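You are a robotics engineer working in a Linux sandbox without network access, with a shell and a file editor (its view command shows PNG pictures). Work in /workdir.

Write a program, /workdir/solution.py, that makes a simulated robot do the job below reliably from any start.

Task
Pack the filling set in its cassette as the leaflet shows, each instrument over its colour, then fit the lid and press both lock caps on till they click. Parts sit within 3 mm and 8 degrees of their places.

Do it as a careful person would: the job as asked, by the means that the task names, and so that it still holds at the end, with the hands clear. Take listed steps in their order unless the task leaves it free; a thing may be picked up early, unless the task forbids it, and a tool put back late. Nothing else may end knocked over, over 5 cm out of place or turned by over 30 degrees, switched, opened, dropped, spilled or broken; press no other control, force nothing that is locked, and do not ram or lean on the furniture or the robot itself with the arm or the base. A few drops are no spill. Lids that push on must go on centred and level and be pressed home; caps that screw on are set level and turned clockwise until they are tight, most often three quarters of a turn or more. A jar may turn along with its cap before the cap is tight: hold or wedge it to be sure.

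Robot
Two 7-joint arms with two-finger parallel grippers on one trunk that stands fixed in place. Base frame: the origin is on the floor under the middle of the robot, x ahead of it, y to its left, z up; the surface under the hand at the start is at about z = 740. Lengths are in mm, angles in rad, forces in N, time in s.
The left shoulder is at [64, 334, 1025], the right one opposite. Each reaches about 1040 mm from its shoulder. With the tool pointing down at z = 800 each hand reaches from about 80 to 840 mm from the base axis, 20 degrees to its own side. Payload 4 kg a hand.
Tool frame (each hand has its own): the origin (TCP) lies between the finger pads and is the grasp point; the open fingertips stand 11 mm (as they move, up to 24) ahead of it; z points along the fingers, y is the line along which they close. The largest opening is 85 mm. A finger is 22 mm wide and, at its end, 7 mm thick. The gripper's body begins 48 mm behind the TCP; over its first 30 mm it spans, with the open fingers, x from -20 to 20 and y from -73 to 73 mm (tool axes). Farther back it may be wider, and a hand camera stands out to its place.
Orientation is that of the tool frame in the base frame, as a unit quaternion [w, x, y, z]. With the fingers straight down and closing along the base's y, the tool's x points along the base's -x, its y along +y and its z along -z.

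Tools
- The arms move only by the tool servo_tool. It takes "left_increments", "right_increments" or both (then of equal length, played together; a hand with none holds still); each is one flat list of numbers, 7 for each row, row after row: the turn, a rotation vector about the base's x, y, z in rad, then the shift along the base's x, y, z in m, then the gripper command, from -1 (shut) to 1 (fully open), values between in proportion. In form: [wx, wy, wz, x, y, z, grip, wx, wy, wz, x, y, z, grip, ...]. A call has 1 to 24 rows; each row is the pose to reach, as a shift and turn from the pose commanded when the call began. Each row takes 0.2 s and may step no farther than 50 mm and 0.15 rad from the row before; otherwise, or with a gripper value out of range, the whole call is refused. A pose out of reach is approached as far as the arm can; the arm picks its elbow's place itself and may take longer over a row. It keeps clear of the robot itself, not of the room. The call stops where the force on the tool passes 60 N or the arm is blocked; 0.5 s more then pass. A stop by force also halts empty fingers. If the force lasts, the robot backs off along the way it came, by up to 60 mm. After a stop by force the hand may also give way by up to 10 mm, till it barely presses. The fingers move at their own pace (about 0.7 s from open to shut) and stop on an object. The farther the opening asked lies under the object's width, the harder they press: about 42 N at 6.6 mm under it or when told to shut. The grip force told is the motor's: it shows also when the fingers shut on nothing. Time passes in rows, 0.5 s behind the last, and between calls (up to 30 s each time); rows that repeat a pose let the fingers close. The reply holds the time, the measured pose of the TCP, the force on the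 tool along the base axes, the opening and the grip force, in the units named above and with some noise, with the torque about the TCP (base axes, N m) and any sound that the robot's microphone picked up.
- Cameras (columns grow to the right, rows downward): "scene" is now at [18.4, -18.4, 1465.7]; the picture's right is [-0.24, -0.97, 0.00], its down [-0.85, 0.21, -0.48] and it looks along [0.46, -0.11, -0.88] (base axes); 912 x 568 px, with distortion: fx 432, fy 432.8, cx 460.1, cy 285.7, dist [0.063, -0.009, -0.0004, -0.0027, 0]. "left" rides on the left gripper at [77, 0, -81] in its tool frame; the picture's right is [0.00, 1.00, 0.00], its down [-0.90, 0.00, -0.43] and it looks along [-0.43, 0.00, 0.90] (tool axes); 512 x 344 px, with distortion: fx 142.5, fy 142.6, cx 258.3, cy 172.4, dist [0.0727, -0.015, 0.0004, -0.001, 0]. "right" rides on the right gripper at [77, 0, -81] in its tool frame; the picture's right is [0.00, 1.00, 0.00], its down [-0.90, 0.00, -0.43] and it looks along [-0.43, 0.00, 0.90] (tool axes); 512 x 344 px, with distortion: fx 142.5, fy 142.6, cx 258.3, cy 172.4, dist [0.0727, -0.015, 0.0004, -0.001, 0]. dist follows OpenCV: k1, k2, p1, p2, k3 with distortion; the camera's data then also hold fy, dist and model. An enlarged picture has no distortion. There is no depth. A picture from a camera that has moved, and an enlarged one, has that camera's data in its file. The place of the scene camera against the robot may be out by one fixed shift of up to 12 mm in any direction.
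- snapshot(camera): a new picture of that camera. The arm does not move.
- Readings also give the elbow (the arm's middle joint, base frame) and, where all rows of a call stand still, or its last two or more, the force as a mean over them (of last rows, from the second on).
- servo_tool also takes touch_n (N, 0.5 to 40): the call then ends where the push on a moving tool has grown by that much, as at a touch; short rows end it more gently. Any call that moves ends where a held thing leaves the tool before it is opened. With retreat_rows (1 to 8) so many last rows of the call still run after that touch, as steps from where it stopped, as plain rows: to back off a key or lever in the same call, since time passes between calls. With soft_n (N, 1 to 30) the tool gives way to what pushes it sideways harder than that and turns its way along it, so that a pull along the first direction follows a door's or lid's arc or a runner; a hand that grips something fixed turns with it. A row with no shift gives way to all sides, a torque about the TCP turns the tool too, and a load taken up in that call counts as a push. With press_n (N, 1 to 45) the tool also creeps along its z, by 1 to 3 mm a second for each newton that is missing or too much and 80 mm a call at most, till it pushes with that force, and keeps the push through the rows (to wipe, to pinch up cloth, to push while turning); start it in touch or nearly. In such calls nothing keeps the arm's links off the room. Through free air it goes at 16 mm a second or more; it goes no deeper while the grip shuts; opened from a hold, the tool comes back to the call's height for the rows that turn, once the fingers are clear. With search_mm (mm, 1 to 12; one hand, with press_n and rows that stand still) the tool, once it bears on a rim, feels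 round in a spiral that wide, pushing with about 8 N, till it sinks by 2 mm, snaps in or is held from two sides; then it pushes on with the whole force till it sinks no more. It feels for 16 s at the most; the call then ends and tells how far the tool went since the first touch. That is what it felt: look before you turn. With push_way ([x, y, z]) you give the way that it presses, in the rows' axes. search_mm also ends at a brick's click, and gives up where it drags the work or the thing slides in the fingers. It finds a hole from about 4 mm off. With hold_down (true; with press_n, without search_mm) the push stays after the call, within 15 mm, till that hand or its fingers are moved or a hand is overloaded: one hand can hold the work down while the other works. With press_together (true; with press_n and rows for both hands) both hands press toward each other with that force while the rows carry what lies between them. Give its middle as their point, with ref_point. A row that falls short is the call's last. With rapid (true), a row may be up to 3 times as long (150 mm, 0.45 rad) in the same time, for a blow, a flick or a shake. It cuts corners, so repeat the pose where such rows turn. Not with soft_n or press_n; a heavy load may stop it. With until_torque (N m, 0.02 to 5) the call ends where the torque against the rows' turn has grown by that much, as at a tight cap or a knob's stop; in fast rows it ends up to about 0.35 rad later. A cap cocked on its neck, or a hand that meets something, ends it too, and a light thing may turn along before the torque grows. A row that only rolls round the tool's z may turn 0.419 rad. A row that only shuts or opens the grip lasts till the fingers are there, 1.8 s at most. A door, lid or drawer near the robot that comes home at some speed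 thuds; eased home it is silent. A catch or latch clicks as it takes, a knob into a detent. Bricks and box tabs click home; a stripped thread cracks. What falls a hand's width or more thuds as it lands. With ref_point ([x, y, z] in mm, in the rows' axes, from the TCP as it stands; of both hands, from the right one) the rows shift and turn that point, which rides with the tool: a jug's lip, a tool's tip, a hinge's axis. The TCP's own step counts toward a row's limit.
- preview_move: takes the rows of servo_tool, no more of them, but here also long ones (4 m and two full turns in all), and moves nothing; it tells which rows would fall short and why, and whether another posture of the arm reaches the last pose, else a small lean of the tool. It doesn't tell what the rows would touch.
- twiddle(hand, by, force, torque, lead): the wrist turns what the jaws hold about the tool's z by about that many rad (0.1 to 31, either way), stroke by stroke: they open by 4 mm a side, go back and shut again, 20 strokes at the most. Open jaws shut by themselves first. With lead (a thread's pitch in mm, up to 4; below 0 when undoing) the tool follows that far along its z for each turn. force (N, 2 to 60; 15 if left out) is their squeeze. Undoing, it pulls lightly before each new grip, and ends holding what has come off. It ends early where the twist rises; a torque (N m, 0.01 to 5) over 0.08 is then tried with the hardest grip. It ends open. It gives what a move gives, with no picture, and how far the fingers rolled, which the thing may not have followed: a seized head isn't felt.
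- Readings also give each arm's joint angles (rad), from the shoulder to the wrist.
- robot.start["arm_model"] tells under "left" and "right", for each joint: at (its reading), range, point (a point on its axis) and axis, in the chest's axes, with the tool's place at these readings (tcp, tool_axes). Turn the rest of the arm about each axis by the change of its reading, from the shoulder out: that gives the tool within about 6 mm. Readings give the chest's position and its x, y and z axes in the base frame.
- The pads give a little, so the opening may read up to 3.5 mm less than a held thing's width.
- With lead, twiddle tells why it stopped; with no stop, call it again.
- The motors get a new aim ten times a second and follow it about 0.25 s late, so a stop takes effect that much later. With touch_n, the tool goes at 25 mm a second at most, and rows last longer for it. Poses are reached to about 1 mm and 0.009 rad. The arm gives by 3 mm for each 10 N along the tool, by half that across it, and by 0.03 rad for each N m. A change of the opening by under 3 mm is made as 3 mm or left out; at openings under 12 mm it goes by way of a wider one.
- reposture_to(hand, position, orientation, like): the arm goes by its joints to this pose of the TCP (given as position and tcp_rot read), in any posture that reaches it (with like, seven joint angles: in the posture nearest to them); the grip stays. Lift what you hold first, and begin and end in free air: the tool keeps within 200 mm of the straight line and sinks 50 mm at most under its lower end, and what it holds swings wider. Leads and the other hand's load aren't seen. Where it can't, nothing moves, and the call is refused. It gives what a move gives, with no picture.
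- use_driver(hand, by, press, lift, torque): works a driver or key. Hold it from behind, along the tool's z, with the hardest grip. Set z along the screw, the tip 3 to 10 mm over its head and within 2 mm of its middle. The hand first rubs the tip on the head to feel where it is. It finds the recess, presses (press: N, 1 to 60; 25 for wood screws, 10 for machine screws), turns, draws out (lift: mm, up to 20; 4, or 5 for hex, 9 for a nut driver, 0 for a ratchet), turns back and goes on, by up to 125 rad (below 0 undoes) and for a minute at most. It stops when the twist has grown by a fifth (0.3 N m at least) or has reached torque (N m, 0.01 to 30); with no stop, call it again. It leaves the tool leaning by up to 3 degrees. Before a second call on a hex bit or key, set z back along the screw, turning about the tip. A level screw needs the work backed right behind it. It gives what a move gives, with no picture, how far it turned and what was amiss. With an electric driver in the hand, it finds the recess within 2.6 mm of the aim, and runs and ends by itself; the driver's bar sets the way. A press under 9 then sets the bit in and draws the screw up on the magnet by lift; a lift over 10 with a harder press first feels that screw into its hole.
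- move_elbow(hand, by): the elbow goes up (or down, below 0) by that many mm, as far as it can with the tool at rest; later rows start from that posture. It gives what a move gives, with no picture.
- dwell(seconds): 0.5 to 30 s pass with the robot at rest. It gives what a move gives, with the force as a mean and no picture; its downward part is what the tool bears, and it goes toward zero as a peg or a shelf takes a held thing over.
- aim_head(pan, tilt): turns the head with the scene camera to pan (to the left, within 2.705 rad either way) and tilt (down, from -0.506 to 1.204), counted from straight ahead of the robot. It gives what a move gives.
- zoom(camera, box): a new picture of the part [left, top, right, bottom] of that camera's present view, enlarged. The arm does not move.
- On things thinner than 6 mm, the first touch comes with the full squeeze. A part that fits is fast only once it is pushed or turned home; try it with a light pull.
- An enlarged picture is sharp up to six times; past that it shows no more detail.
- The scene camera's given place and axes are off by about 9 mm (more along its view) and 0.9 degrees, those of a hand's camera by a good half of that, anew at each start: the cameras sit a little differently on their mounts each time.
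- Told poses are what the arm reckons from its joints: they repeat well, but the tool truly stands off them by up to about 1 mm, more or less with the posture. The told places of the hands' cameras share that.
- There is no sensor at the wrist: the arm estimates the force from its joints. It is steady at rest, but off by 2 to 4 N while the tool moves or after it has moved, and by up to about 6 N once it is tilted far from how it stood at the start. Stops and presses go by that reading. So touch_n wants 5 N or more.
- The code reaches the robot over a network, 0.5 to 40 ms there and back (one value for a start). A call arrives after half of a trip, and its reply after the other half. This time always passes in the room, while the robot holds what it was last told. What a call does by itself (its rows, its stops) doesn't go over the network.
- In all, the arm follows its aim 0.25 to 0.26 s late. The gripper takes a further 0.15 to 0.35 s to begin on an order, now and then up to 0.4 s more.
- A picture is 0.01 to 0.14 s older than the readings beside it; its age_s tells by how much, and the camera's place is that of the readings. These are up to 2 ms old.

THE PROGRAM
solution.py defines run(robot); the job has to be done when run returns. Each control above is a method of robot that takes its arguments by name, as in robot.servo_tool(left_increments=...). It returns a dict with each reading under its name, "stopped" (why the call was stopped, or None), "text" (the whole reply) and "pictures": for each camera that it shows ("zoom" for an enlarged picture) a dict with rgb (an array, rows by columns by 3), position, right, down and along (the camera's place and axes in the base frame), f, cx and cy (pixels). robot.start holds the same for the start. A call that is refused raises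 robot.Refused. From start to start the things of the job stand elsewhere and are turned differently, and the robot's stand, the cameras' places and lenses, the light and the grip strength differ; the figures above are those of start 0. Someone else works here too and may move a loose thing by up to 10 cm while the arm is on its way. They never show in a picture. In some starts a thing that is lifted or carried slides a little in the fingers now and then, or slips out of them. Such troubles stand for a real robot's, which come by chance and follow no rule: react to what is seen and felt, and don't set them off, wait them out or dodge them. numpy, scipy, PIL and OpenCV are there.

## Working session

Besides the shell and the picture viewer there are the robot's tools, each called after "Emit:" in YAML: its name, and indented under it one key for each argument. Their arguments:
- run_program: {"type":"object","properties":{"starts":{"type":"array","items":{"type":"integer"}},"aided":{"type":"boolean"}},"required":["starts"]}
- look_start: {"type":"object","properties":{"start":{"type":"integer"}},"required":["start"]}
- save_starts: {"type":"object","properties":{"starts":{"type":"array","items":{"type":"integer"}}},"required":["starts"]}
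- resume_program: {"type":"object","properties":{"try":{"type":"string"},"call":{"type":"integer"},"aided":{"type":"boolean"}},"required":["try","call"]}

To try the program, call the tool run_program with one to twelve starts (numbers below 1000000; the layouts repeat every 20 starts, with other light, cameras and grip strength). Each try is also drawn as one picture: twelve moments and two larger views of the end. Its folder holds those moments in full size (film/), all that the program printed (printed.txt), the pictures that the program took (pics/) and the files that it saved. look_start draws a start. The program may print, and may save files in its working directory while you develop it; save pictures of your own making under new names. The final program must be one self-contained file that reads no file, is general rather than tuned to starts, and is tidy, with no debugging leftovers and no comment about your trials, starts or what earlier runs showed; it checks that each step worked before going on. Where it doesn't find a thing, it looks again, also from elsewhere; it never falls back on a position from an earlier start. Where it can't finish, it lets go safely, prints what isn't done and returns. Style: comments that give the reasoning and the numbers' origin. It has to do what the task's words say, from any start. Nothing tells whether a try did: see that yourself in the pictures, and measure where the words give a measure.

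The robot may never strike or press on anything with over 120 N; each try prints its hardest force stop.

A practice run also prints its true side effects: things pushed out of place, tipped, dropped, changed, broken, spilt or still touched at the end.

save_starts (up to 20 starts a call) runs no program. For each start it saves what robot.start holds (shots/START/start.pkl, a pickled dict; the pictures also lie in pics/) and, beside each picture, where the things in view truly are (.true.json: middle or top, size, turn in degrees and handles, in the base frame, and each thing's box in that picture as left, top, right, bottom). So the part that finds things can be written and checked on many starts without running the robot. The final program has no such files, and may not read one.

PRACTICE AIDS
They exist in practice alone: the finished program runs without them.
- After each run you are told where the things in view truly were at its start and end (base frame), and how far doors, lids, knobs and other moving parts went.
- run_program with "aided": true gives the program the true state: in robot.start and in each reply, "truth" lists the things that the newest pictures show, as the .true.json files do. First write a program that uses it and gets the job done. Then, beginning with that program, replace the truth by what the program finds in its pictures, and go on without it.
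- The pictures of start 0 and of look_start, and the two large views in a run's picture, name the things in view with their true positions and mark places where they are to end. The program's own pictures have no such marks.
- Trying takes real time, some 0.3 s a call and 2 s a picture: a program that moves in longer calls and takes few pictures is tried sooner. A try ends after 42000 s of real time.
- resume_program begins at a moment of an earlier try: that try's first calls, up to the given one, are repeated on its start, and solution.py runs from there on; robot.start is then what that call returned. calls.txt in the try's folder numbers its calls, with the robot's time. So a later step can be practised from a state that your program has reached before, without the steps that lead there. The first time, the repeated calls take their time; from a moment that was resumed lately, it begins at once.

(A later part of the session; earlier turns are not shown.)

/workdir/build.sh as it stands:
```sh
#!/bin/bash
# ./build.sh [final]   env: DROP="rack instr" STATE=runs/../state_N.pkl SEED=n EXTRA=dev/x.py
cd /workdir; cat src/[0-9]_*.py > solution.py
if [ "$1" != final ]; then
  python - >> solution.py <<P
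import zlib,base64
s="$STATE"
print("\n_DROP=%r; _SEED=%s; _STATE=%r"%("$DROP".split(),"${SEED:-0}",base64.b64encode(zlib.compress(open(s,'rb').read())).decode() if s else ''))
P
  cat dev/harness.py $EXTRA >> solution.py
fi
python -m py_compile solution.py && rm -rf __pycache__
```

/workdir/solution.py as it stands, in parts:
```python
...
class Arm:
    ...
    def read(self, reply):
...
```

```bash
cd /workdir && cat src/4_arm.py src/5_plan.py
```

```text
# ---------------------------------------------------------------- moving

UPPER_ARM, FOREARM = 420.0, 314.0  # from the arm model
SIDE_ROOM = 490.0  # for the joints' middles: the side walls stand at 585, and the links' radius is 65
PARKED, OTHER_SIDE = 370.0, 185.0  # how far out an idle arm waits, and how far toward it the other may work
CLEAR = 60.0  # above everything on the board, the lid's handle on the closed cassette included


class Arm:
    """One arm with its gripper and camera."""

    def __init__(self, robot, side):
        self.robot, self.side = robot, side
        self.outward = 1 if side == "left" else -1
        self.frame = SAME  # the base frame serves till the cassette is found
        self.mount, self.cast = np.zeros(6), np.ones(3)  # the camera's errors
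        self.read(robot.start)
        self.aim, self.asked = self.pose, 85.0  # the commanded pose and opening
        model = robot.start["arm_model"][side]
        self.shoulder = np.add(robot.start["chest position"], [*model["point"][0][:2], 0])
        self.sense = -np.sign(np.dot(model["axis"][6], model["tool_axes"][2]))
        self.lens = robot.start["pictures"][side]
        self.camera = CAMERA.copy()
        self.camera[:3, :3] = self.pose[:3, :3].T @ np.c_[self.lens["right"], self.lens["down"], self.lens["along"]]

    def read(self, reply):
        w, x, y, z = reply[self.side + "_tcp_rot"]
        in_base = shift(reply[self.side + "_position"])
        in_base[:3, :3] = Rotation.from_quat([x, y, z, w]).as_matrix()
        self.pose = inverse(self.frame) @ in_base
        self.elbow = apply(inverse(self.frame), reply[self.side + "_elbow"])
        self.opening = reply[self.side + "_width"]
        self.joints = reply[self.side + "_joint angles"]

    def adopt(self, cassette):
        """Count poses from this newly measured pose of the cassette."""
        self.frame, back = self.frame @ cassette, inverse(cassette)
        self.pose, self.aim, self.shoulder = back @ self.pose, back @ self.aim, apply(back, self.shoulder)

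    def to_wrist(self, pose):
        return apply(pose, WRIST) - self.shoulder

    def easy_heading(self, pose):
        """The heading at which the last joint is in the middle of its range, with the elbow on top."""
        x, y, _ = self.to_wrist(pose)
        return np.degrees(np.arctan2(y, x)) + 180

    def twist(self, pose):
        return wrapped(heading(pose) - self.easy_heading(pose))

    def effort(self, pose):
        """How awkward a pose is: about 1 for each joint that is well toward its limit, infinite beyond."""
        wrist = self.to_wrist(pose)
        reach, raised = np.linalg.norm(wrist), np.linalg.norm(wrist + CLEAR * Z)
        across = -self.outward * (self.easy_heading(pose) - 180)  # beyond 65 the arm has to dodge the chest
        if reach < 275 or max(reach, raised) > 724 or not -85 < across < 65 or abs(self.twist(pose)) > 145:
            return np.inf
        # The elbow can be anywhere on a circle round the line from the shoulder to the wrist.
        centre = wrist * (UPPER_ARM ** 2 - FOREARM ** 2 + reach ** 2) / (2 * reach ** 2)
        side = np.cross(Z, wrist) * np.sqrt((UPPER_ARM ** 2 - centre @ centre) / (wrist[:2] @ wrist[:2]))
        top = np.cross(wrist, side) / reach
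        forearm = wrist - centre - top
        bend = angle(forearm, pose[:3, 2])  # the sixth joint: singular at 0, at its end at 117
        x, y, _ = np.cross(forearm, pose[:3, 2]) @ pose[:3, :3]
        roll = np.degrees(np.arctan2(x, -y))  # the last joint, at its end at 175
        # The robot lets the elbow stray outward from the top, and farther to spare the last joint.
        stray = np.radians(50 if -self.outward * roll > 100 else 20)
        elbow = centre + top * np.cos(stray) + self.outward * side * np.sin(stray)
        out = self.outward * np.r_[(self.shoulder + [elbow, wrist])[:, 1], pose[1, 3]]
        if not 18 < bend < 110 or abs(roll) > 150 or out.max() > SIDE_ROOM or out.min() < -OTHER_SIDE:
            return np.inf
        return ((reach - 500) / 220) ** 6 + (roll / 125) ** 6 + ((bend - 64) / 45) ** 6 + (max(across, 0) / 58) ** 4

    def within_reach(self, pose, spare=0.0):
        """The pose, slid level toward or away from the shoulder till the arm is at ease."""
        wrist = self.to_wrist(pose)
        out = np.linalg.norm(wrist[:2])
        nearest = max(290, 200 + 0.65 * wrist[2])  # any nearer the upper arm stands upright, and may flip
        wanted = np.clip(out, nearest + spare, np.sqrt(705 ** 2 - wrist[2] ** 2) - spare)
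        return shift(*(wrist[:2] * (wanted / out - 1)), 0) @ pose

    def over(self, point, height, about):
        """The upright tool at that height and heading, with its camera nearly above a point."""
        return shift(*point[:2], height) @ turn(Z, about) @ DOWN @ shift(-57, 0, 0)

    def path(self, start, target, step, turn_step):
        """Poses along the straight way, turning the way that keeps the last joint in its range."""
        first, last = (self.easy_heading(pose) + self.twist(pose) for pose in (start, target))
        if start is self.aim:
            wound = self.easy_heading(start) + self.sense * np.degrees(self.joints[6])
            first = wound + wrapped(first - wound)
        upright = turn(Z, -first) @ start
        lean = rotation_between(upright, turn(Z, -last) @ target)
        count = int(max(distance(start, target) / step, (abs(last - first) + np.linalg.norm(lean)) / turn_step)) + 1
        poses = []
        for share in np.arange(1, count + 1) / count:
            poses.append(turn(Z, first + share * (last - first)) @ turn(lean, share) @ upright)
            poses[-1][:3, 3] = (start + share * (target - start))[:3, 3]
        return poses

    def rows(self, poses):
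        to_base, grip = self.frame[:3, :3], np.clip(self.asked / 42.5 - 1, -1, 1)
        rows = [[*to_base @ np.radians(rotation_between(self.aim, pose)), *to_base @ (pose - self.aim)[:3, 3] / 1000,
                 grip] for pose in poses]
        return {self.side + "_increments": np.ravel(rows).tolist()}

    def can_reach(self, targets):
        """Ask the robot whether it could go to these poses one after the other."""
        poses = [self.aim]
        for target in targets:
            poses += self.path(poses[-1], target, 300, 60)
        return "fall short" not in self.robot.preview_move(**self.rows(poses[1:]))["text"]

    def play(self, poses, **options):
        """Send one call, and keep track of the pose that the robot takes as commanded."""
        reply = self.robot.servo_tool(**self.rows(poses), **options)
        self.read(reply)
        start, self.aim = self.aim, poses[-1]
        way = (self.aim - start)[:3, 3]
        if "row's line" in reply["text"] and way.any():
            self.aim = shift(way * ((self.pose - self.aim)[:3, 3] @ way) / (way @ way)) @ self.aim
        elif reply["stopped"] or "press_n" in options:
            self.aim = self.pose
        return reply

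    def move(self, target, opening=None, step=45.0, **options):
        """Go straight to a pose; tells whether the tool got there."""
        self.asked = self.asked if opening is None else opening
        poses = self.path(self.aim, target, step, 8) + [target] * 2  # a row may turn by 8.6; the last two settle
        for begin in range(0, len(poses), 24):
            if self.play(poses[begin:begin + 24], **options)["stopped"]:
                return False
        error = np.r_[(self.pose - target)[:3, 3], rotation_between(target, self.pose)]
        if np.linalg.norm(error) > 3:
            self.aim = self.pose
            return False
        # The joints' steps leave 0.25 mm of scatter, so only a share of an error is taken as lasting.
        self.aim = nudged(self.aim, 0.3 * error)
        return True

    def travel(self, target, opening=None):
        """A long move through free air, in stages, so that the elbow can't stray as far as a side wall."""
        self.asked = self.asked if opening is None else opening
        poses = self.path(self.aim, target, 45, 8)
        while True:
            sideways = np.cross(Z, self.to_wrist(self.pose))
            if abs((self.elbow - self.shoulder) @ sideways) > 95 * np.linalg.norm(sideways):
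                self.read(self.robot.move_elbow(hand=self.side, by=200))
            if len(poses) <= 8:
                return self.move(target)
            if self.play(poses[:6])["stopped"]:
                return False
            poses = poses[6:]

    def at_ease(self, y):
        """A high pose in the middle of the reach."""
        place = shift(self.shoulder[0] + 410, y, 200)
        return place @ turn(Z, self.easy_heading(place @ DOWN)) @ DOWN

    def unwind(self):
        """Take the posture that the planner counts on: the elbow on top, and no joint wound up."""
        ready = self.at_ease(self.outward * 260)
        in_base = self.frame @ ready
        x, y, z, w = Rotation.from_matrix(in_base[:3, :3]).as_quat()
        self.read(self.robot.reposture_to(hand=self.side, position=in_base[:3, 3].tolist(), orientation=[w, x, y, z],
                                          like=[0, 0.4, 0, 1.6, 0, 1.2, 0]))
        self.aim = self.pose

    def park(self):
        """Get out of the other arm's way."""
        if self.joints[1] < 0:
            self.travel(self.at_ease(self.outward * 260))
            self.unwind()
        self.travel(self.at_ease(self.outward * PARKED), 0)

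    def grip(self, opening):
        self.asked = opening
        self.play([self.aim])

    def feel_down(self, target, beyond, step=2.0):
        """Lower the tool to a pose and at most that far beyond; tells how high above it the tool bore.

        The arm gives by up to 3 mm for each 10 N, and its pose is read far more finely than its force. So
        a touch shows as a lag, and steps of 2 mm keep the push under about 12 N.
        """
        for height in np.arange(-beyond, max((self.aim - target)[2, 3] - 1, 1 - beyond), step)[::-1]:
            stopped = self.play([shift(0, 0, height) @ target])["stopped"]
            if stopped or (self.pose - self.aim)[2, 3] > 1.2:
                break
        return (self.pose - target)[2, 3]

    def look(self, points, margin=0.0):
        """An enlarged picture that holds these points with a margin around them."""
        size = np.array(self.lens["rgb"].shape[1::-1])
        around = (np.reshape(points, (-1, 1, 3)) + box((-margin, margin), (-margin, margin), [0])).reshape(-1, 3)
        local = apply(inverse(self.pose @ nudged(self.camera, self.mount)), around)
        flat = np.clip(local[:, :2] / np.maximum(local[:, 2:], 1), -1.5, 1.5)
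        squared = np.sum(flat ** 2, axis=1, keepdims=True)
        k1, k2 = self.lens["dist"][:2]
        pixels = flat * (1 + k1 * squared + k2 * squared ** 2) * self.lens["f"] + [self.lens["cx"], self.lens["cy"]]
        # More than four times only blurs the edges; less than 1.4 times only adds the gripper and the room.
        half = size / 2 * np.clip((np.ptp(pixels, axis=0) / size).max(), 1 / 4, 1 / 1.4)
        middle = np.clip((pixels.min(axis=0) + pixels.max(axis=0)) / 2, half, size - half)
        corners = np.r_[middle - half, middle + half].round().astype(int).tolist()
        picture = self.robot.zoom(camera=self.side, box=corners)["pictures"]["zoom"]
        return View(picture, self.frame, self.pose, self.opening, self.mount, self.cast)


# ---------------------------------------------------------------- planning

MARGIN, RELEASE = 7.0, 3.5  # how much wider than a part the fingers open to take it, and to let it go
Plan = namedtuple("Plan", "arm hold source target")  # source and target are poses of the part


def lifted(tool, part=None, pose=None):
    """The tool, raised till it and the part that it holds in that pose clear everything."""
    corners = apply(tool, gripper(0).corners)
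    if part:
        corners = np.vstack([corners, apply(pose, part.shape.corners)])
    return shift(0, 0, max(CLEAR - corners[:, 2].min(), 0)) @ tool


def backed(tool):
    """The tool drawn back along its axis, with the fingers off the part."""
    return tool @ shift(0, 0, -28)


class Stop:
    """A pose of a part, and what it costs each arm to work there with each hold.

    The cost is that of the best of the part's spins, and the pose with that spin is kept beside it.
    """

    def __init__(self, part, pose, arms, things, final=False):
        self.cost, self.poses = np.full((len(arms), len(part.holds)), np.inf), {}
        for spin, (h, hold) in itertools.product(part.spins, enumerate(part.holds)):
            spun = pose @ turn(Z, spin)
            tool = spun @ hold.tool
            # The tool may lean by 53, but less at the seat, since the arm's error grows with it; the pads by 27.
            if angle(tool[:3, 2], -Z) > (36 if final else 53) or abs(tool[2, 1]) > 0.45:
                continue
            costs = np.array([arm.effort(tool) for arm in arms]) + angle(tool[:3, 2], -Z) / 10 + hold.penalty
            if np.any(costs < self.cost[:, h]):
                shut, narrow, wide = (clearance(gripper(hold.width + more), tool, things)
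                                      for more in (0, RELEASE, MARGIN))
                # A finger that brushes a wall as it lets go does no harm; one that comes to fetch must be free.
                if min(shut, narrow + 1.5 * final) < 0.3:
                    continue
                costs += max(2.5 - min(shut, narrow if final else max(wide, 0)), 0) ** 2
                for a in np.flatnonzero(costs < self.cost[:, h]):
                    self.cost[a, h], self.poses[a, h] = costs[a], spun


def free_poses(part, things):
    """Poses on the board with room for the part and the fingers round it: for each turn, a few well apart."""
    places = grid(*BOARD.T, 10)
    taken = KDTree(np.vstack([apply(pose, thing.points)[:, :2] for thing, pose in things if thing is not FURNITURE]))
    for rest, about in itertools.product(part.rests[:2], range(0, 360, 30)):
        if rest is SAME and about and about in part.spins:
            continue
        pose = turn(Z, about) @ rest
        outline = places[:, None] + apply(pose, part.shape.points[::len(part.shape.points) // 40])[:, :2]
        room = taken.query(outline)[0].min(axis=1)
        free = np.all((outline > BOARD[0]) & (outline < BOARD[1]), axis=(1, 2)) & (np.abs(places).max(axis=1) > 100)
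        merit = np.minimum(room, 45) - np.linalg.norm(places - part.pose[:2, 3], axis=1) / 20
        free &= room > 8
        for _ in range(3):
            if free.any():
                place = places[free][merit[free].argmax()]
                free &= np.linalg.norm(places - place, axis=1) > 120
                yield shift(*place, 0) @ pose


def plans(part, arms, extra, things):
    """Ways to bring a part to its seat, or a step nearer to it, the best first; extra is a cost for each arm.

    Where no one hold suits both ends, the part is set down on the board, turned or stood up, once or twice.
    """
    source, seat = Stop(part, part.pose, arms, things), Stop(part, part.seat, arms, things, final=True)
    source.cost += np.reshape(extra, (-1, 1))
    regrasp = 15.0
    onward = {seat: 0.0}
    if np.min(source.cost + seat.cost) > regrasp and part.shape is not CARD:  # the card would fall over
        poses = [*free_poses(part, things), *([] if part.home is None else [part.home])]
        stops = [Stop(part, pose, arms, things) for pose in poses]
        for _ in range(2):
            onward = {stop: regrasp + min(np.min(stop.cost + then.cost) + rest for then, rest in onward.items())
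                      for stop in stops} | {seat: 0.0}
    choices = [(source.cost[key] + stop.cost[key] + rest, key, stop)
               for stop, rest in onward.items() for key in source.poses.keys() & stop.poses.keys()]
    for cost, (a, h), stop in sorted(choices, key=lambda choice: choice[0]):
        if np.isfinite(cost):
            yield Plan(arms[a], part.holds[h], source.poses[a, h], stop.poses[a, h])
```

```bash
cd /workdir && cat src/6_job.py
```

```text
# ---------------------------------------------------------------- the job

STATIONS = [np.array([-70, y, 0.0]) for y in (70, 250, -70, -250)]  # the views from these cover the bench
# Places to try round a seat, along and across the part. The rims leave about 0.8 mm either way.
NUDGES = sorted(itertools.product((0, 1.2, -1.2, 2.4, -2.4), (0, 1.1, -1.1)), key=np.linalg.norm)


class Unfinished(Exception):
    """The job can't go on."""


class Job:
    def __init__(self, robot):
        self.arms = [Arm(robot, side) for side in ("left", "right")]
        self.arm = None  # the one that is at work; the other is parked
        self.contents, self.lid, self.caps = filling_set()
        self.parts = [*self.contents, self.lid, *self.caps]
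        self.fixtures = [(FURNITURE, SAME), (CASSETTE, SAME), (RIMS, SAME)]
        self.begun = False  # till then nothing can lie in the cassette

    def others(self, part):
        known = [other for other in self.parts if other is not part and other.pose is not None]
        return self.fixtures + [(other.shape, other.pose) for other in known]

    def use(self, arm):
        if self.arm not in (None, arm):
            self.arm.park()
        self.arm = arm
        return arm

    # ------------------------------------------------------------ getting to know the bench

    def find_frame(self):
        """Find the cassette roughly: the hands start high enough to see the whole table."""
        guess = shift(560, 0, 740 - TABLE)
        for step in (0, 1, -1):
            for arm in self.arms:
                if step:
                    arm.travel(arm.within_reach(arm.over([500 + 80 * step, arm.outward * 200], 1000, 180)))
                seen = find_cassette(arm.look(guess[:3, 3], 200), guess, 300, 20)
                if seen is not None:
                    for each in self.arms:
                        each.adopt(shift(seen[:3, 3]) @ turn(Z, yaw(seen)))
                        each.unwind()
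                        each.park()
                    return
        raise Unfinished("the cassette is not to be seen")

    def calibrate(self, arm):
        """Feel the height of the empty cassette's floor, then view the cassette from several sides."""
        floor = shift(-40, 0, FLOOR + fingertip(0)) @ turn(Z, arm.easy_heading(DOWN)) @ DOWN
        arm.travel(lifted(floor), 0)
        arm.move(shift(0, 0, 24) @ floor)
        arm.adopt(shift(0, 0, arm.feel_down(floor, 24)))
        arm.move(lifted(arm.aim))
        views = []
        for height in (130, 170):
            # Turning on one spot would not tell a twist of the camera from a twist of the cassette.
            for twist, x, y, rise in ((-110, -50, 50, 0), (-35, 30, -50, 40), (35, 30, 50, 0), (110, -50, -50, 40)):
                arm.travel(arm.within_reach(arm.over([x, y], height + rise, arm.easy_heading(DOWN) + twist)))
                views.append(arm.look([0, 0, 0], 100))
            result = calibrate(views)
            if result:
                arm.mount, arm.cast = result[0], colour_cast(views)
                return arm.adopt(result[1])
        raise Unfinished(f"the {arm.side} hand's camera can't make out the cassette")

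    def inspect(self, point, span=None):
        """Two views of a place, wide ones or of that span round it.

        They lie apart on a slant, which gives depth to edges of any direction.
        """
        near = self.arms[int(point[1] < 0)]
        arm = self.use(near if self.arm is None or abs(point[1]) > 60 else self.arm)
        height = 200 if span is None else 80 + span
        about = 180 + arm.outward * (90 if abs(point[1]) > 280 else -90)  # near a wall the wrist keeps inward
        middle = arm.within_reach(arm.over(point, height, about), 45)
        views = []
        for step in (-0.15 * height, 0.15 * height):
            arm.travel(shift(step, step * arm.outward, 0) @ middle)
            views.append(arm.look(point + box((-200, 190), (-130, 130), [0])) if span is None else arm.look(point, span))
        return views

    def surfaces(self, places):
        """These places, sorted by the heights at which a part may lie there."""
        board = np.all((places > BOARD[0]) & (places < BOARD[1]), axis=1)
        cassette = np.all(np.abs(places) < [95, 100], axis=1)
        tops = [RIM + 3] if self.lid.packed else [FLOOR, 7, 20]  # the lid, or the floor, rims and instruments
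        return ([(0, places[board & ~cassette]), (TABLE, places[~board])]
                + [(top, places[cassette]) for top in tops if self.begun])

    def candidates(self, part, point, views):
        places = grid(BENCH[:, 0], np.clip([point[1] - 170, point[1] + 170], *BENCH[:, 1]))
        return spot(part, views, self.others(part), self.surfaces(places))

    def scrutinised(self, part, doubtful):
        """The best fit near a doubtful one, in pictures from close by."""
        x, y, _ = middle = part.middle(doubtful.pose)
        views = self.inspect(middle, part.shape.radius + 25)
        return best_of(spot(part, views, self.others(part), self.surfaces(grid((x - 25, x + 25), (y - 25, y + 25)))))

    def find(self, part, seen=()):
        """Look for a part in views that were taken before, then where it was last, then all over the bench."""
        last = part.middle(part.seat if part.pose is None else part.pose) * [1, 1, 0]
        tour = [last, *sorted(STATIONS, key=lambda station: np.linalg.norm(station - last))]
        best = Fit(FAIR, None)
        for point, views in itertools.chain(seen, ((point, self.inspect(point)) for point in tour)):
            for fit in self.candidates(part, point, views)[:3]:
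                if best.agreement < GOOD and fit.agreement > POOR:
                    best = best_of([best, fit if fit.agreement > GOOD else self.scrutinised(part, fit)])
            if best.agreement >= GOOD:
                break
        if best.pose is None:
            raise Unfinished(f"the {part.name} is not to be seen")
        part.pose = part.levelled(best.pose)

    def survey(self):
        """Calibrate both cameras and find every part.

        The unmistakable ones come first, so that their edges can't be taken for the others.
        """
        self.find_frame()
        seen = []
        for arm, points in zip(self.arms, (STATIONS[:2], STATIONS[2:])):
            self.calibrate(self.use(arm))
            seen += [(point, self.inspect(point)) for point in points]
        order = sorted(self.parts, key=lambda part: (part.colour == "grey", -part.shape.radius))
        for part in order:
            fit = best_of(fit for point, views in seen for fit in self.candidates(part, point, views))
            if fit.agreement > GOOD:
                part.pose = part.levelled(fit.pose)
                if part.stand:
                    part.home = part.pose
                    self.fixtures.append((part.stand, part.home))
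        for part in order:
            if part.pose is None:
                self.find(part, seen[::-1])
        self.begun = True

    # ------------------------------------------------------------ handling a part

    def choose(self, part):
        """The best plan that the robot says it can carry out."""
        extra = [0.7 * (arm is not self.arm) for arm in self.arms]
        for plan in itertools.islice(plans(part, self.arms, extra, self.others(part)), 30):
            source, target = plan.source @ plan.hold.tool, plan.target @ plan.hold.tool
            if self.use(plan.arm).can_reach([lifted(backed(source)), source, lifted(target, part, plan.target),
                                             target, lifted(backed(target))]):
                return plan
        raise Unfinished(f"the {part.name} can't be gripped where it lies")

    def sight(self, part, pose):
        """The part as it shows from where the arm stands, if it is near that pose."""
        span = max(6, part.shape.radius / 2.5)  # a long part also fits fairly well when slid along itself
        fit = follow(part.shape, pose, self.arm.look(apply(pose, part.shape.corners), 12), self.others(part), span)
        return part.unspun(fit.pose, pose) if fit.agreement > FAIR else None

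    def holding(self, hold):
        """The pads give, so the opening may read up to 3.5 mm less than the part's width."""
        return abs(self.arm.opening - hold.width) < min(3.5, hold.width / 2)

    def let_go(self, opening):
        self.arm.grip(opening)
        self.arm.move(backed(self.arm.aim), step=15)
        self.arm.move(lifted(self.arm.aim))

    def take(self, part, plan):
        """Grip the part if two looks on the way down show it lying still; returns its pose, or else None."""
        arm, hold, pose = self.arm, plan.hold, plan.source
        roomy = clearance(gripper(hold.width + MARGIN), pose @ hold.tool, self.others(part) + [(part.shape, pose)]) > 1
        opening = hold.width + (MARGIN if roomy else RELEASE)
        arrived = arm.travel(lifted(backed(pose @ hold.tool)), opening)
        for tolerance in (6, 1.2):
            pose, before = self.sight(part, pose) if arrived else None, pose
            if pose is None or part.apart(pose, before)[0] > tolerance:
                arm.move(lifted(arm.aim))
                return None
            tool = pose @ hold.tool
            arrived = arm.move(backed(tool) if tolerance == 6 else tool, step=10, touch_n=10)
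        if arrived:
            arm.grip(0)
            if self.holding(hold):
                return pose
        self.let_go(opening)
        return None

    def refit(self, part, hold):
        """Measure the cassette and the held part in one picture; returns the hold as it truly is.

        The cassette has some play, and the arm's error varies with its posture.
        """
        shape, pose = (LID, self.lid.seat) if self.lid.packed else (CASSETTE, SAME)
        held = self.arm.pose @ inverse(hold.tool)
        view = self.arm.look(np.vstack([box((-95, 95), (-95, 95), [pose[2, 3]]), apply(held, part.shape.corners)]), 5)
        if part is not self.lid:  # a held lid hides the cassette
            others = [(other.shape, other.pose) for other in self.parts if other.packed and other.shape is not shape]
            fit = follow(shape, pose, view, others + [(part.shape, held)], 4)
            if fit.agreement > GOOD:
                self.arm.adopt(fit.pose @ inverse(pose))
        return as_held(part, hold, view)

    def lower(self, part, hold, target):
        """Carry the part to a pose and feel it into place; tells whether it is down."""
        arm = self.arm
        arm.move(lifted(arm.aim, part, arm.aim @ inverse(hold.tool)), step=20)
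        if not (self.holding(hold) and arm.travel(lifted(target @ hold.tool, part, target))):
            return False
        if part.apart(target, part.seat)[0] > 1:
            return self.set_down(hold, target, np.inf)  # anywhere else, it is down where it touches
        hold = self.refit(part, hold)
        return self.slot_in(hold, target) if part.shape is CARD else self.set_down(hold, target, part.leeway)

    def set_down(self, hold, target, leeway):
        arm = self.arm
        for along, across in NUDGES:
            tool = target @ shift(along, across, 0) @ hold.tool
            arm.move(shift(0, 0, 14) @ tool, step=10, touch_n=10)  # just above the pins, teeth and rims
            if not self.holding(hold):
                return False
            height = arm.feel_down(tool, 4)
            if height < leeway:
                arm.move(shift(0, 0, height - 0.3) @ tool)
                return True
            arm.move(shift(0, 0, max(height + 4, 14)) @ tool)
        return False

    def slot_in(self, hold, target):
        """Feel the card in between its rails and end posts, which are 8 high and leave it 0.4 mm all round.

        Tilted, its lower corner finds the gap between the rails while both ends are clear of the posts.
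        Then that corner is pushed against its post, and the other end swings down just inside the other.
        """
        arm, tilted = self.arm, shift(0, 0, 6.8) @ turn(Y, -7) @ hold.tool
        for across in (0, 0.45, -0.45, 0.9, -0.9, 1.35, -1.35, 0.2, -0.2, 0.7, -0.7, 1.8, -1.8):
            arm.move(target @ shift(4, across, 6) @ tilted, step=10, touch_n=10)
            if not self.holding(hold):
                return False
            if arm.feel_down(target @ shift(4, across, 0) @ tilted, 0, 1.5) > 1.5:  # on a rail it stands 3 higher
                continue
            for along in (-1.2, -3):
                arm.move(target @ shift(along, across, 0) @ tilted, step=2)
                if arm.feel_down(target @ shift(along, across, 0) @ hold.tool, 0) < 4:
                    arm.move(target @ shift(along + 1.2, across, 0) @ hold.tool)
                    return True
            arm.move(shift(0, 0, 8) @ arm.aim)
        return False

    def seated(self, part):
        """Within two thirds of the 3 mm and 8 degrees allowed."""
        off, turned = part.apart(part.pose, part.seat)
        return off < 2 and turned < 5.5

    def pack(self, part):
        sure = True
        for _ in range(10):
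            if not sure:
                self.find(part)
            if self.seated(part):
                part.packed = True
                return
            plan = self.choose(part)
            source, sure = self.take(part, plan), False
            if source is None:
                continue
            down = self.lower(part, plan.hold, plan.target)
            if not down and self.holding(plan.hold):
                self.lower(part, plan.hold, source)  # back, for a fresh grip
            part.pose = self.arm.pose @ inverse(plan.hold.tool)
            self.let_go(plan.hold.width + RELEASE)
            seen = self.sight(part, plan.target) if down else None
            if seen is not None:
                part.pose, sure = part.levelled(seen), True
        raise Unfinished(f"the {part.name} won't go into its place")

    def check_contents(self):
        """Before the lid hides them: are all parts still where they were put? A doubt gets a closer look."""
        def in_place(part, views):
            fit = refine(part.shape, part.seat, views, self.others(part), slack=3)
            return fit.agreement > FAIR and part.apart(fit.pose, part.seat)[0] < 2.5

        wide = self.inspect(np.zeros(3))
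        for part in self.contents:
            if not (in_place(part, wide) or in_place(part, self.inspect(part.middle(part.seat), part.shape.radius + 25))):
                part.packed = False
                self.find(part)
                self.pack(part)

    def press(self, cap):
        """Press a cap home with the shut fingertips: in their grip it would slide before it clicks."""
        top = cap.seat @ shift(0, 0, 15 + fingertip(0))
        arm = self.use(self.arms[int(top[1, 3] < 0)])
        tool = top @ turn(Z, arm.easy_heading(top @ DOWN)) @ DOWN
        arm.travel(lifted(tool), 0)
        arm.move(shift(0, 0, 8) @ tool)
        before, clicked = arm.feel_down(tool, 6), False
        for depth in range(2, 20, 2):  # the arm gives 3 mm for 10 N, so this ends at about 55 N
            reply = arm.play([shift(0, 0, before - depth) @ tool])
            clicked = "snap" in reply["text"] or "click" in reply["text"]
            if clicked or reply["stopped"]:
                break
        arm.move(shift(0, 0, 4) @ tool, step=5)
        after = arm.feel_down(tool, 6)
        arm.move(lifted(tool))
        return clicked or after < -1.2  # home is 2 mm below where the cap rests

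    def work(self):
        self.survey()
        for part in self.contents:
            self.pack(part)
        self.check_contents()
        self.pack(self.lid)
        for cap in self.caps:
            self.pack(cap)
            cap.packed = self.press(cap) or self.press(cap)


def run(robot):
    job = Job(robot)
    try:
        job.work()
    except (Unfinished, robot.Refused) as trouble:
        print("Stopped:", trouble)
    if job.arm:
        job.arm.move(lifted(job.arm.aim))
        job.arm.park()
    missing = [part.name for part in job.parts if not part.packed]
    print("Not done: " + ", ".join(missing) if missing else "The set is packed and locked.")
```

```bash
cd /workdir && cat dev/harness.py dev/lib.py dev/summary.sh; ls dev runs | head -100
```

```text
# ---- development logging only
import pickle as _pk, time as _time
np.set_printoptions(precision=2, suppress=True, linewidth=250)
_L = open('log.txt', 'w', buffering=1); _S = dict(n=0, truth=[], clock=0, calls=0, job=None, tag='', t0=_time.time())
def _log(*a): print(f"[{_S['calls']:4d} {_S['clock']:6.1f}]", *a, file=_L)
def _fmt(p): return 'None' if p is None else f"({p[0,3]:.1f},{p[1,3]:.1f},{p[2,3]:.1f}|{yaw(p):.1f} t{angle(p[:3,2],Z):.0f})"
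def _true(part):
    key = part.colour + ' handled' if 'instr' in part.name else part.name
    C = _S.get('C', np.zeros(3))
    return [(np.round(np.array(t['centre']) - C).astype(int).tolist(), t['yaw'], t['tilt']) for t in _S['truth'] if key in t['name']]
class _Robot:
    def __init__(s, r):
        s._r = r; s.start = r.start; s.Refused = r.Refused
        for t in r.start.get('truth') or []:
            if 'cassette' in t['name']: _S['C'] = np.array(t['centre']) * [1, 1, 0] + [0, 0, 750]
    def __getattr__(s, k):
        f = getattr(s._r, k)
        def g(**kw):
            key = [x for x in kw if x.endswith('_increments')]
            if k == 'servo_tool' and _S.get('drop') is not None:
                rows = np.reshape(kw[key[0]], (-1, 7)).copy()
                if _S['drop'] < len(rows):
                    n = _S.pop('drop'); rows = np.vstack([rows, rows[-1:], rows[-1:]])[:n + 3]
                    rows[n:, 6] = min(1, (_S['job'].arm.opening + 14) / 42.5 - 1)
                    f(**{key[0]: rows.ravel().tolist()}); o = f(**{key[0]: [0, 0, 0, 0, 0, 0, -1]}); _S['calls'] += 2
                    o['stopped'] = 'dropped'; _S['reply'] = o; _log('DROP'); return o
                _S['drop'] -= len(rows)
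            o = f(**kw); _S['calls'] += 1; _S['clock'] = o.get('clock', _S['clock'])
            if k == 'zoom': _S['truth'] = o.get('truth') or []; _S['pic'] = o['pictures']['zoom']
            else:
                _S['reply'] = o
                extra = [l for l in o['text'].split('\n') if not l.startswith(('left', 'right', 'chest', 'head', 'clock', 'stops so')) or 'short' in l]
                if (extra or o.get('stopped')) and 'every row' not in o['text']: _log('   !', k, o.get('stopped'), str(extra)[:230])
            return o
        return g
def _wrap(cls, name, after):
    f = getattr(cls, name) if cls else globals()[name]
    def g(*a, **k):
        if cls is Job: _S['job'] = a[0]; _S['tag'] = name + ('_' + a[1].name.split()[0] if len(a) > 1 and isinstance(a[1], Part) else '')
        r = f(*a, **k); after(r, *a, **k); return r
    setattr(cls, name, g) if cls else globals().__setitem__(name, g)
def _look(v, arm, *a):
    _S['n'] += 1; j = _S['job']
    _pk.dump(dict(pic=_S['pic'], frame=arm.frame, T=arm.pose, width=arm.opening, mount=arm.mount, cast=arm.cast, hand=arm.side, truth=_S['truth'], C=_S.get('C'),
                  poses=[p.pose for p in j.parts], packed=[p.packed for p in j.parts], fixtures=[f[1] for f in j.fixtures]), open(f"{_S['n']:03d}_{_S['tag']}.pkl", 'wb'))
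_wrap(Arm, 'look', _look)
_wrap(Arm, 'feel_down', lambda r, arm, t, *a: _log(f'   feel {r:.2f} off', (arm.pose - t)[:2, 3], 'lag', round((arm.pose - arm.aim)[2, 3], 2), 'F', _S['reply'][arm.side + '_wrist_force'], 'w', arm.opening))
_wrap(Arm, 'move', lambda r, arm, t, *a, **k: r or _log('   MOVE FAILED', (arm.pose - t)[:3, 3], rotation_between(t, arm.pose), arm.joints))
_wrap(Arm, 'grip', lambda r, arm, o: _log('   grip', o, arm.opening, _S['reply'][arm.side + '_grip_force']))
_wrap(None, 'follow', lambda r, shape, pose, *a, **k: _log(f"   follow #{_S['n']} {r.agreement:.2f}", _fmt(pose), '->', _fmt(r.pose)))
_wrap(None, 'spot', lambda r, part, *a: best_of(r).agreement < .33 or _log(f"   spot #{_S['n']} {part.name}", [f'{f.agreement:.2f}' + _fmt(f.pose) for f in r[:2]]))
_wrap(Job, 'calibrate', lambda r, j, arm: _log('cal', arm.side, arm.mount, arm.frame[:3, 3] - _S.get('C', 0), round(yaw(arm.frame), 2)))
_wrap(Job, 'survey', lambda r, j: _log('survey', [(p.name[:4], _fmt(p.pose)) for p in j.parts], f"{_time.time()-_S['t0']:.0f}s"))
_wrap(Job, 'inspect', lambda r, j, p, *a: _log('inspect', p, a, j.arm.side))
_wrap(Job, 'find', lambda r, j, p, *a: _log('FIND', p.name, _fmt(p.pose), _true(p)))
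_wrap(Job, 'choose', lambda r, j, p: _log('plan', p.name, r.arm.side, _fmt(r.source), _fmt(r.target), 'w', r.hold.width, 'lean', round(angle((r.source @ r.hold.tool)[:3, 2], -Z)), round(angle((r.target @ r.hold.tool)[:3, 2], -Z))))
_wrap(Job, 'sight', lambda r, j, p, pose: _log('     true', _true(p)) if _S['truth'] else None)
_wrap(Job, 'refit', lambda r, j, p, h: _log('     held', _fmt(j.arm.pose @ inverse(h.tool)), p.middle(j.arm.pose @ inverse(h.tool)).round(1), j.arm.opening, _true(p)))
def _held(r, part, hold, view):
    e = view.tool @ inverse(hold.tool); R = np.kron(np.eye(2), view.tool[:3, :3]); a = view.tool @ inverse(r.tool)
    d = lambda q: np.round(np.r_[part.middle(q) - part.middle(e), rotation_between(e, part.unspun(q, e))] @ R, 1).tolist()
    fa = refine(part.shape, a, [view], (), BETWEEN_PADS @ R.T / 10); fb = refine(part.shape, e, [view], (), np.diag([5, 1, 5, 2, 10, 2.]) @ R.T, 3)
    _log(f'     inhand {fa.agreement:.2f}', d(a), f'slid {fb.agreement:.2f}', d(fb.pose)); _S['hold'] = hold
_wrap(None, 'as_held', _held)
_wrap(Job, 'take', lambda r, j, p, pl: r is not None or _log('TAKE FAILED', p.name))
_wrap(Job, 'lower', lambda r, j, p, *a: r or _log('LOWER FAILED', p.name, j.arm.opening))
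_wrap(Job, 'pack', lambda r, j, p: _log('packed', p.name, _fmt(p.pose)))
_wrap(Job, 'check_contents', lambda r, j: _log('checked'))
_wrap(Job, 'press', lambda r, j, p: _log('pressed', r))
_lower, _pack, _choose, _init, _survey = Job.lower, Job.pack, Job.choose, Job.__init__, Job.survey
_rng = np.random.default_rng(_SEED if _SEED else None); _dropped = set()
def _l(j, part, hold, target):
    if any(w in part.name for w in _DROP) and id(part) not in _dropped:
        _dropped.add(id(part)); a = j.arm
        _S['drop'] = int(_rng.integers(2, 6 + len(a.path(lifted(a.aim), lifted(target @ hold.tool), 45, 8))))
    r = _lower(j, part, hold, target); _S.pop('drop', None); return r
def _p(j, part):
    try: _pack(j, part)
    except Unfinished as e:
        if not _DROP: raise
        _log('UNFINISHED', e, _true(part)); _S['lost'] = _S.get('lost', 0) + 1
        if 'rack' in part.name or _S['lost'] > 2: raise
_AF = 'outward side frame mount cast pose aim asked shoulder sense lens camera elbow opening joints'.split()
def _c(j, part):
    _pk.dump(dict(calls=_S['calls'], C=_S.get('C'), arms=[{k: ({**a.lens, 'rgb': a.lens['rgb'] * 0} if k == 'lens' else getattr(a, k)) for k in _AF} for a in j.arms], arm=j.arms.index(j.arm),
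                  parts=[(p.pose, p.home, p.packed) for p in j.parts]), open(f"state_{_S['calls']}.pkl", 'wb'))
    return _choose(j, part)
def _i(j, robot):
    if not _STATE: return _init(j, robot)
    import zlib, base64
    st = _pk.loads(zlib.decompress(base64.b64decode(_STATE))); _S.update(calls=st['calls'], C=st['C'], job=j)
    j.arms = [Arm.__new__(Arm) for _ in st['arms']]
    for a, d in zip(j.arms, st['arms']): a.__dict__.update({'cast': np.ones(3)}, **d, robot=robot)
    j.arm = j.arms[st['arm']]; j.contents, j.lid, j.caps = filling_set(); j.parts = [*j.contents, j.lid, *j.caps]; j.begun = True
    j.fixtures = [(FURNITURE, SAME), (CASSETTE, SAME), (RIMS, SAME)]
    for p, (p.pose, p.home, p.packed) in zip(j.parts, st['parts']):
        if p.home is not None: j.fixtures.append((p.stand, p.home))
Job.lower, Job.pack, Job.choose, Job.__init__ = _l, _p, _c, _i
if _STATE: Job.survey = lambda j: None
_run = run
def run(robot):
    _run(_Robot(robot)); _log('end', f"{_time.time()-_S['t0']:.0f}s")
import glob,pickle,os,time,sys
exec(''.join(open(f).read() for f in sorted(glob.glob('/workdir/src/[0-9]_*.py'))))
np.set_printoptions(precision=2,suppress=True,linewidth=200)
@lru_cache(None)
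def castof(d,hand):
    V=[load(f,np.ones(3)) for f in sorted(glob.glob(d+'/*calibrate.pkl'))]; V=[v for v in V if v.hand==hand]
    return colour_cast(V) if V else np.ones(3)
def load(f,cast=None):
    if '*' in f: f=glob.glob(f)[0]
    p=pickle.load(open(f,'rb'))
    v=View(p['pic'],p['frame'],p['T'],p['width'],p['mount'],cast if cast is not None else p['cast'] if 'cast' in p else castof(os.path.dirname(f),p['hand'])); v.truth=p.get('truth'); v.hand=p.get('hand'); v.name=f.split('start')[-1][:-4]; v.p=p
    return v
def fmt(p): return 'None' if p is None else f"({p[0,3]:.1f},{p[1,3]:.1f},{p[2,3]:.1f}|{yaw(p):.0f} t{angle(p[:3,2],Z):.0f})"
def newjob():
    j=Job.__new__(Job); j.contents,j.lid,j.caps=filling_set(); j.parts=[*j.contents,j.lid,*j.caps]; j.fixtures=[(FURNITURE,SAME),(CASSETTE,SAME),(RIMS,SAME)]; j.begun=False; return j
def jobat(v):
    j=newjob()
    for p,q,k in zip(j.parts,v.p['poses'],v.p['packed']): p.pose,p.packed=q,k
    for f in v.p['fixtures'][3:]: j.fixtures.append((CRADLE if f[2,3]>3 else CARD_STAND,f))
    return j
def trueof(part,views):
    key=part.colour+' handled' if 'instr' in part.name else part.name; out={}
    for v in views:
        for t in v.truth:
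            if key in t['name']: out[tuple(t['centre'])]=(np.array(t['centre'])-v.p['C'],t['yaw'],t['tilt'])
    return list(out.values())
def draw(v,items,k=2,im=None):
    if im is None: im=cv2.resize(v.rgb,None,fx=k,fy=k,interpolation=cv2.INTER_CUBIC); im=(255*(im/255.)**.75).astype(np.uint8)
    for shape,pose,*col in items:
        i=shape.seen_from(apply(inverse(pose),v.eye)); P=apply(pose,shape.points[i]); T=shape.tangents[i]@pose[:3,:3].T*shape.lengths[i,None]*.25
        for a,b in zip(v.project(P-T),v.project(P+T)):
            if max(abs(a).max(),abs(b).max())<3000: cv2.line(im,tuple(((a+.5)*k*16-8).astype(int).tolist()),tuple(((b+.5)*k*16-8).astype(int).tolist()),col[0] if col else (255,0,0),1,cv2.LINE_AA,4)
    cv2.putText(im,v.name,(3,14),0,0.5,(255,255,0),1)
    return im
def crop(v,items,point,mm=30,out=240,label=''):
    k=out/(2*mm*v.scale(point)); im=draw(v,items,k); c=((v.project(point)+.5)*k).astype(int)
    im=cv2.copyMakeBorder(im,out,out,out,out,cv2.BORDER_CONSTANT); c=np.clip(c,-out//2,np.array(im.shape[1::-1])-out*5//2+out)+out
    im=im[c[1]-out//2:c[1]+out//2,c[0]-out//2:c[0]+out//2].copy(); cv2.putText(im,label or v.name,(3,14),0,0.45,(255,255,0),1); return im
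def sheet(ims,out,cols):
    H=max(i.shape[0] for i in ims);W=max(i.shape[1] for i in ims)
    rows=(len(ims)+cols-1)//cols; M=np.zeros((H*rows,W*cols,3),np.uint8)
    for k,i in enumerate(ims): M[k//cols*H:k//cols*H+i.shape[0],k%cols*W:k%cols*W+i.shape[1]]=i
    cv2.imwrite(out,M[...,::-1])
#!/bin/bash
# one line per notable event
for d in "$@"; do echo "== $d $(tail -1 $d/log.txt | cut -c1-40) feels: $(awk '/ plan /{if(n)printf "%s%d ",nm,n; nm=substr($0,index($0,"plan")+5,2); n=0} / feel /{if(nm!="")n++} END{printf "%s%d",nm,n}' $d/log.txt)"
grep -E "FAIL|FIND|UNFIN|pressed False|   ! " $d/log.txt | grep -v "heard: snap" | cut -c1-${W:-150} | head -${N:-8}; done
dev:
aided.py
aided2.py
ba.pkl
ba5.pkl
base.py
cal010.pkl
cal11.py
cal5.py
collect.py
exp_base.py
feels.py
harness.py
lib.py
meas.py
mont.py
slides.py
summary.sh
t2.py
t3.py
t_a.py
t_cal.py
t_card.py
t_free.py
t_hand.py
t_hue.py
t_overlay.py
t_plan.py
t_pot.py
t_pot2.py
t_refit.py
t_survey.py

runs:
002_start11
003_start11
004_start11
005_start11
006_start11
007_start20
007_start22
007_start23
007_start24
007_start25
007_start26
008_start22
009_start11
010_start21
010_start28
010_start30
010_start32
010_start34
010_start35
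010_start37
010_start39
011_start40
012_start41
012_start43
012_start48
012_start50
012_start52
012_start54
012_start55
012_start57
012_start59
013_start60
013_start70
013_start72
014_start61
014_start63
014_start68
014_start74
014_start77
014_start79
015_start81
015_start88
015_start90
015_start94
015_start97
015_start99
016_start0
017_start0
018_start110
018_start115
018_start117
```

View /workdir/start0/pics/000_scene.png

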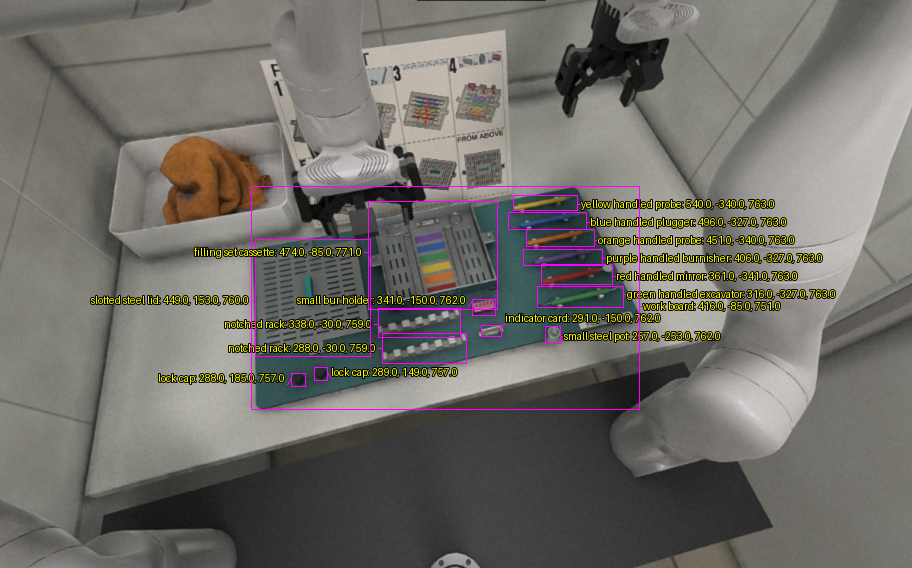

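```bash
cd /workdir && python - <<'P'
import re
f='src/6_job.py'; s=open(f).read()
s=s.replace("for across in (0, 0.45, -0.45, 0.9, -0.9, 1.35, -1.35, 0.2, -0.2, 0.7, -0.7, 1.8, -1.8):","for across in (0, 0.6, -0.6, 1.2, -1.2, 1.8, -1.8, 0.3, -0.3, 0.9, -0.9, 1.5, -1.5, 2.2, -2.2):")
s=s.replace("NUDGES = sorted(itertools.product((0, 1.2, -1.2, 2.4, -2.4), (0, 1.1, -1.1)), key=np.linalg.norm)","NUDGES = sorted(itertools.product((0, 1.2, -1.2, 2.4, -2.4), (0, 1.1, -1.1, 2.2, -2.2)), key=np.linalg.norm)[:21]")
open(f,'w').write(s)
P
./build.sh && grep -n "NUDGES =" solution.py; cat dev/t_refit.py; W=170 dev/summary.sh runs/018_*
```

```text
1050:NUDGES = sorted(itertools.product((0, 1.2, -1.2, 2.4, -2.4), (0, 1.1, -1.1, 2.2, -2.2)), key=np.linalg.norm)[:21]
exec(open('/workdir/dev/lib.py').read())
import re
rows=[]
for d in sys.argv[1:]:
    L=open(d+'/log.txt').read().split('\n'); name=None
    for i,l in enumerate(L):
        if ' plan ' in l: name=l.split(' plan ')[1].split()[0]; seat=re.findall(r'\((\S+?),(\S+?),',l)[1]
        m=re.search(r'held \((\S+),(\S+),(\S+)\|(\S+) ',l)
        if not m or name in('lid','lock'): continue
        f=re.search(r'follow #(\d+) \S+ \S+ \S+ -> \((\S+),(\S+),\S+\|(\S+) ',L[i-2])
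        v=load(f"{d}/{int(f[1]):03d}_*.pkl"); j=jobat(v)
        p=[p for p in j.parts if p.name.startswith(name) and not p.packed][0]
        A=shift(float(f[2]),float(f[3]),0)@turn(Z,float(f[4]))
        H=A@shift(*map(float,m.groups()[:3]))@turn(Z,float(m[4]))   # held pose in the view's frame
        c=[t for t in v.truth if 'cassette' in t['name']]; T=trueof(p,[v])
        if not c or not T: continue
        t=min(T,key=lambda t:abs(t[0][2]-65))[0]-(np.array(c[0]['centre'])-v.p['C'])
        others=[(o.shape,o.pose) for o in j.parts if o.packed]+[(p.shape,H)]
        out=[]
        for free in (ON_A_SURFACE,np.diag([10,10,5,0,0,10.])[[0,1,2,5]],ANYHOW):
            F=refine(CASSETTE,A,[v],others,free); e=apply(inverse(F.pose)@H,p.shape.middle*[0,0,1])
            out+=list(t[:2]-e[:2])
        if 'instr' in p.name: out[1]=out[3]=out[5]=np.nan
        rows.append((d[-3:],name,out,[F.pose[2,3],*rotation_between(SAME,F.pose)[:2]]))
for d in dict.fromkeys(r[0] for r in rows):
    a=np.array([r[2] for r in rows if r[0]==d]); print(d,len(a),'mean',np.nanmean(a,0).round(1),'sd',np.nanstd(a,0).round(1),'z,tilt',np.mean([r[3] for r in rows if r[0]==d],0))
a=np.array([r[2] for r in rows]); print('rms',np.sqrt(np.nanmedian(a**2,0))*1.48, np.nanmean(a,0))
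== runs/018_start110 [ 562  707.5] end 1137s feels: no1 no1 re1 or1 ye1 gr1 bl1 pu1 ca3 po1 po1 po1 bu1 li1 lo3 lo3
[  84  152.9] FIND pot (-235.4,-123.4,1.0|-175.9 t90) [([-248, -125, 1], -91.0, 91)]
[ 434  571.4]    ! servo_tool stopped in row 6 (left hand): the held thing left the tool; the commanded pose is now the measured one ['stopped in row 6 (left hand): the h
[ 434  571.4]    MOVE FAILED [ 0.29 -0.13  1.01] [-0.08 -0.03 -0.37] [0.496, 0.518, 0.26, 1.932, -0.199, 0.716, -0.113]
[ 434  571.4] LOWER FAILED lid 0.0
[ 442  580.2] FIND lid (-23.7,236.7,0.0|-0.6 t0) [([-24, 237, 10], 0.0, 0)]
== runs/018_start115 [ 644  739.9] end 1223s feels: no1 no5 re1 or3 ye3 gr3 bl1 pu3 ca14 po1 po1 bu1 li1 lo3 lo3
[  91  156.2] FIND pot (-225.4,-143.7,-4.2|179.1 t32) [([-231, -144, 6], 119.0, 32)]
== runs/018_start117 [ 113  197.3] end 386s feels: 0
```

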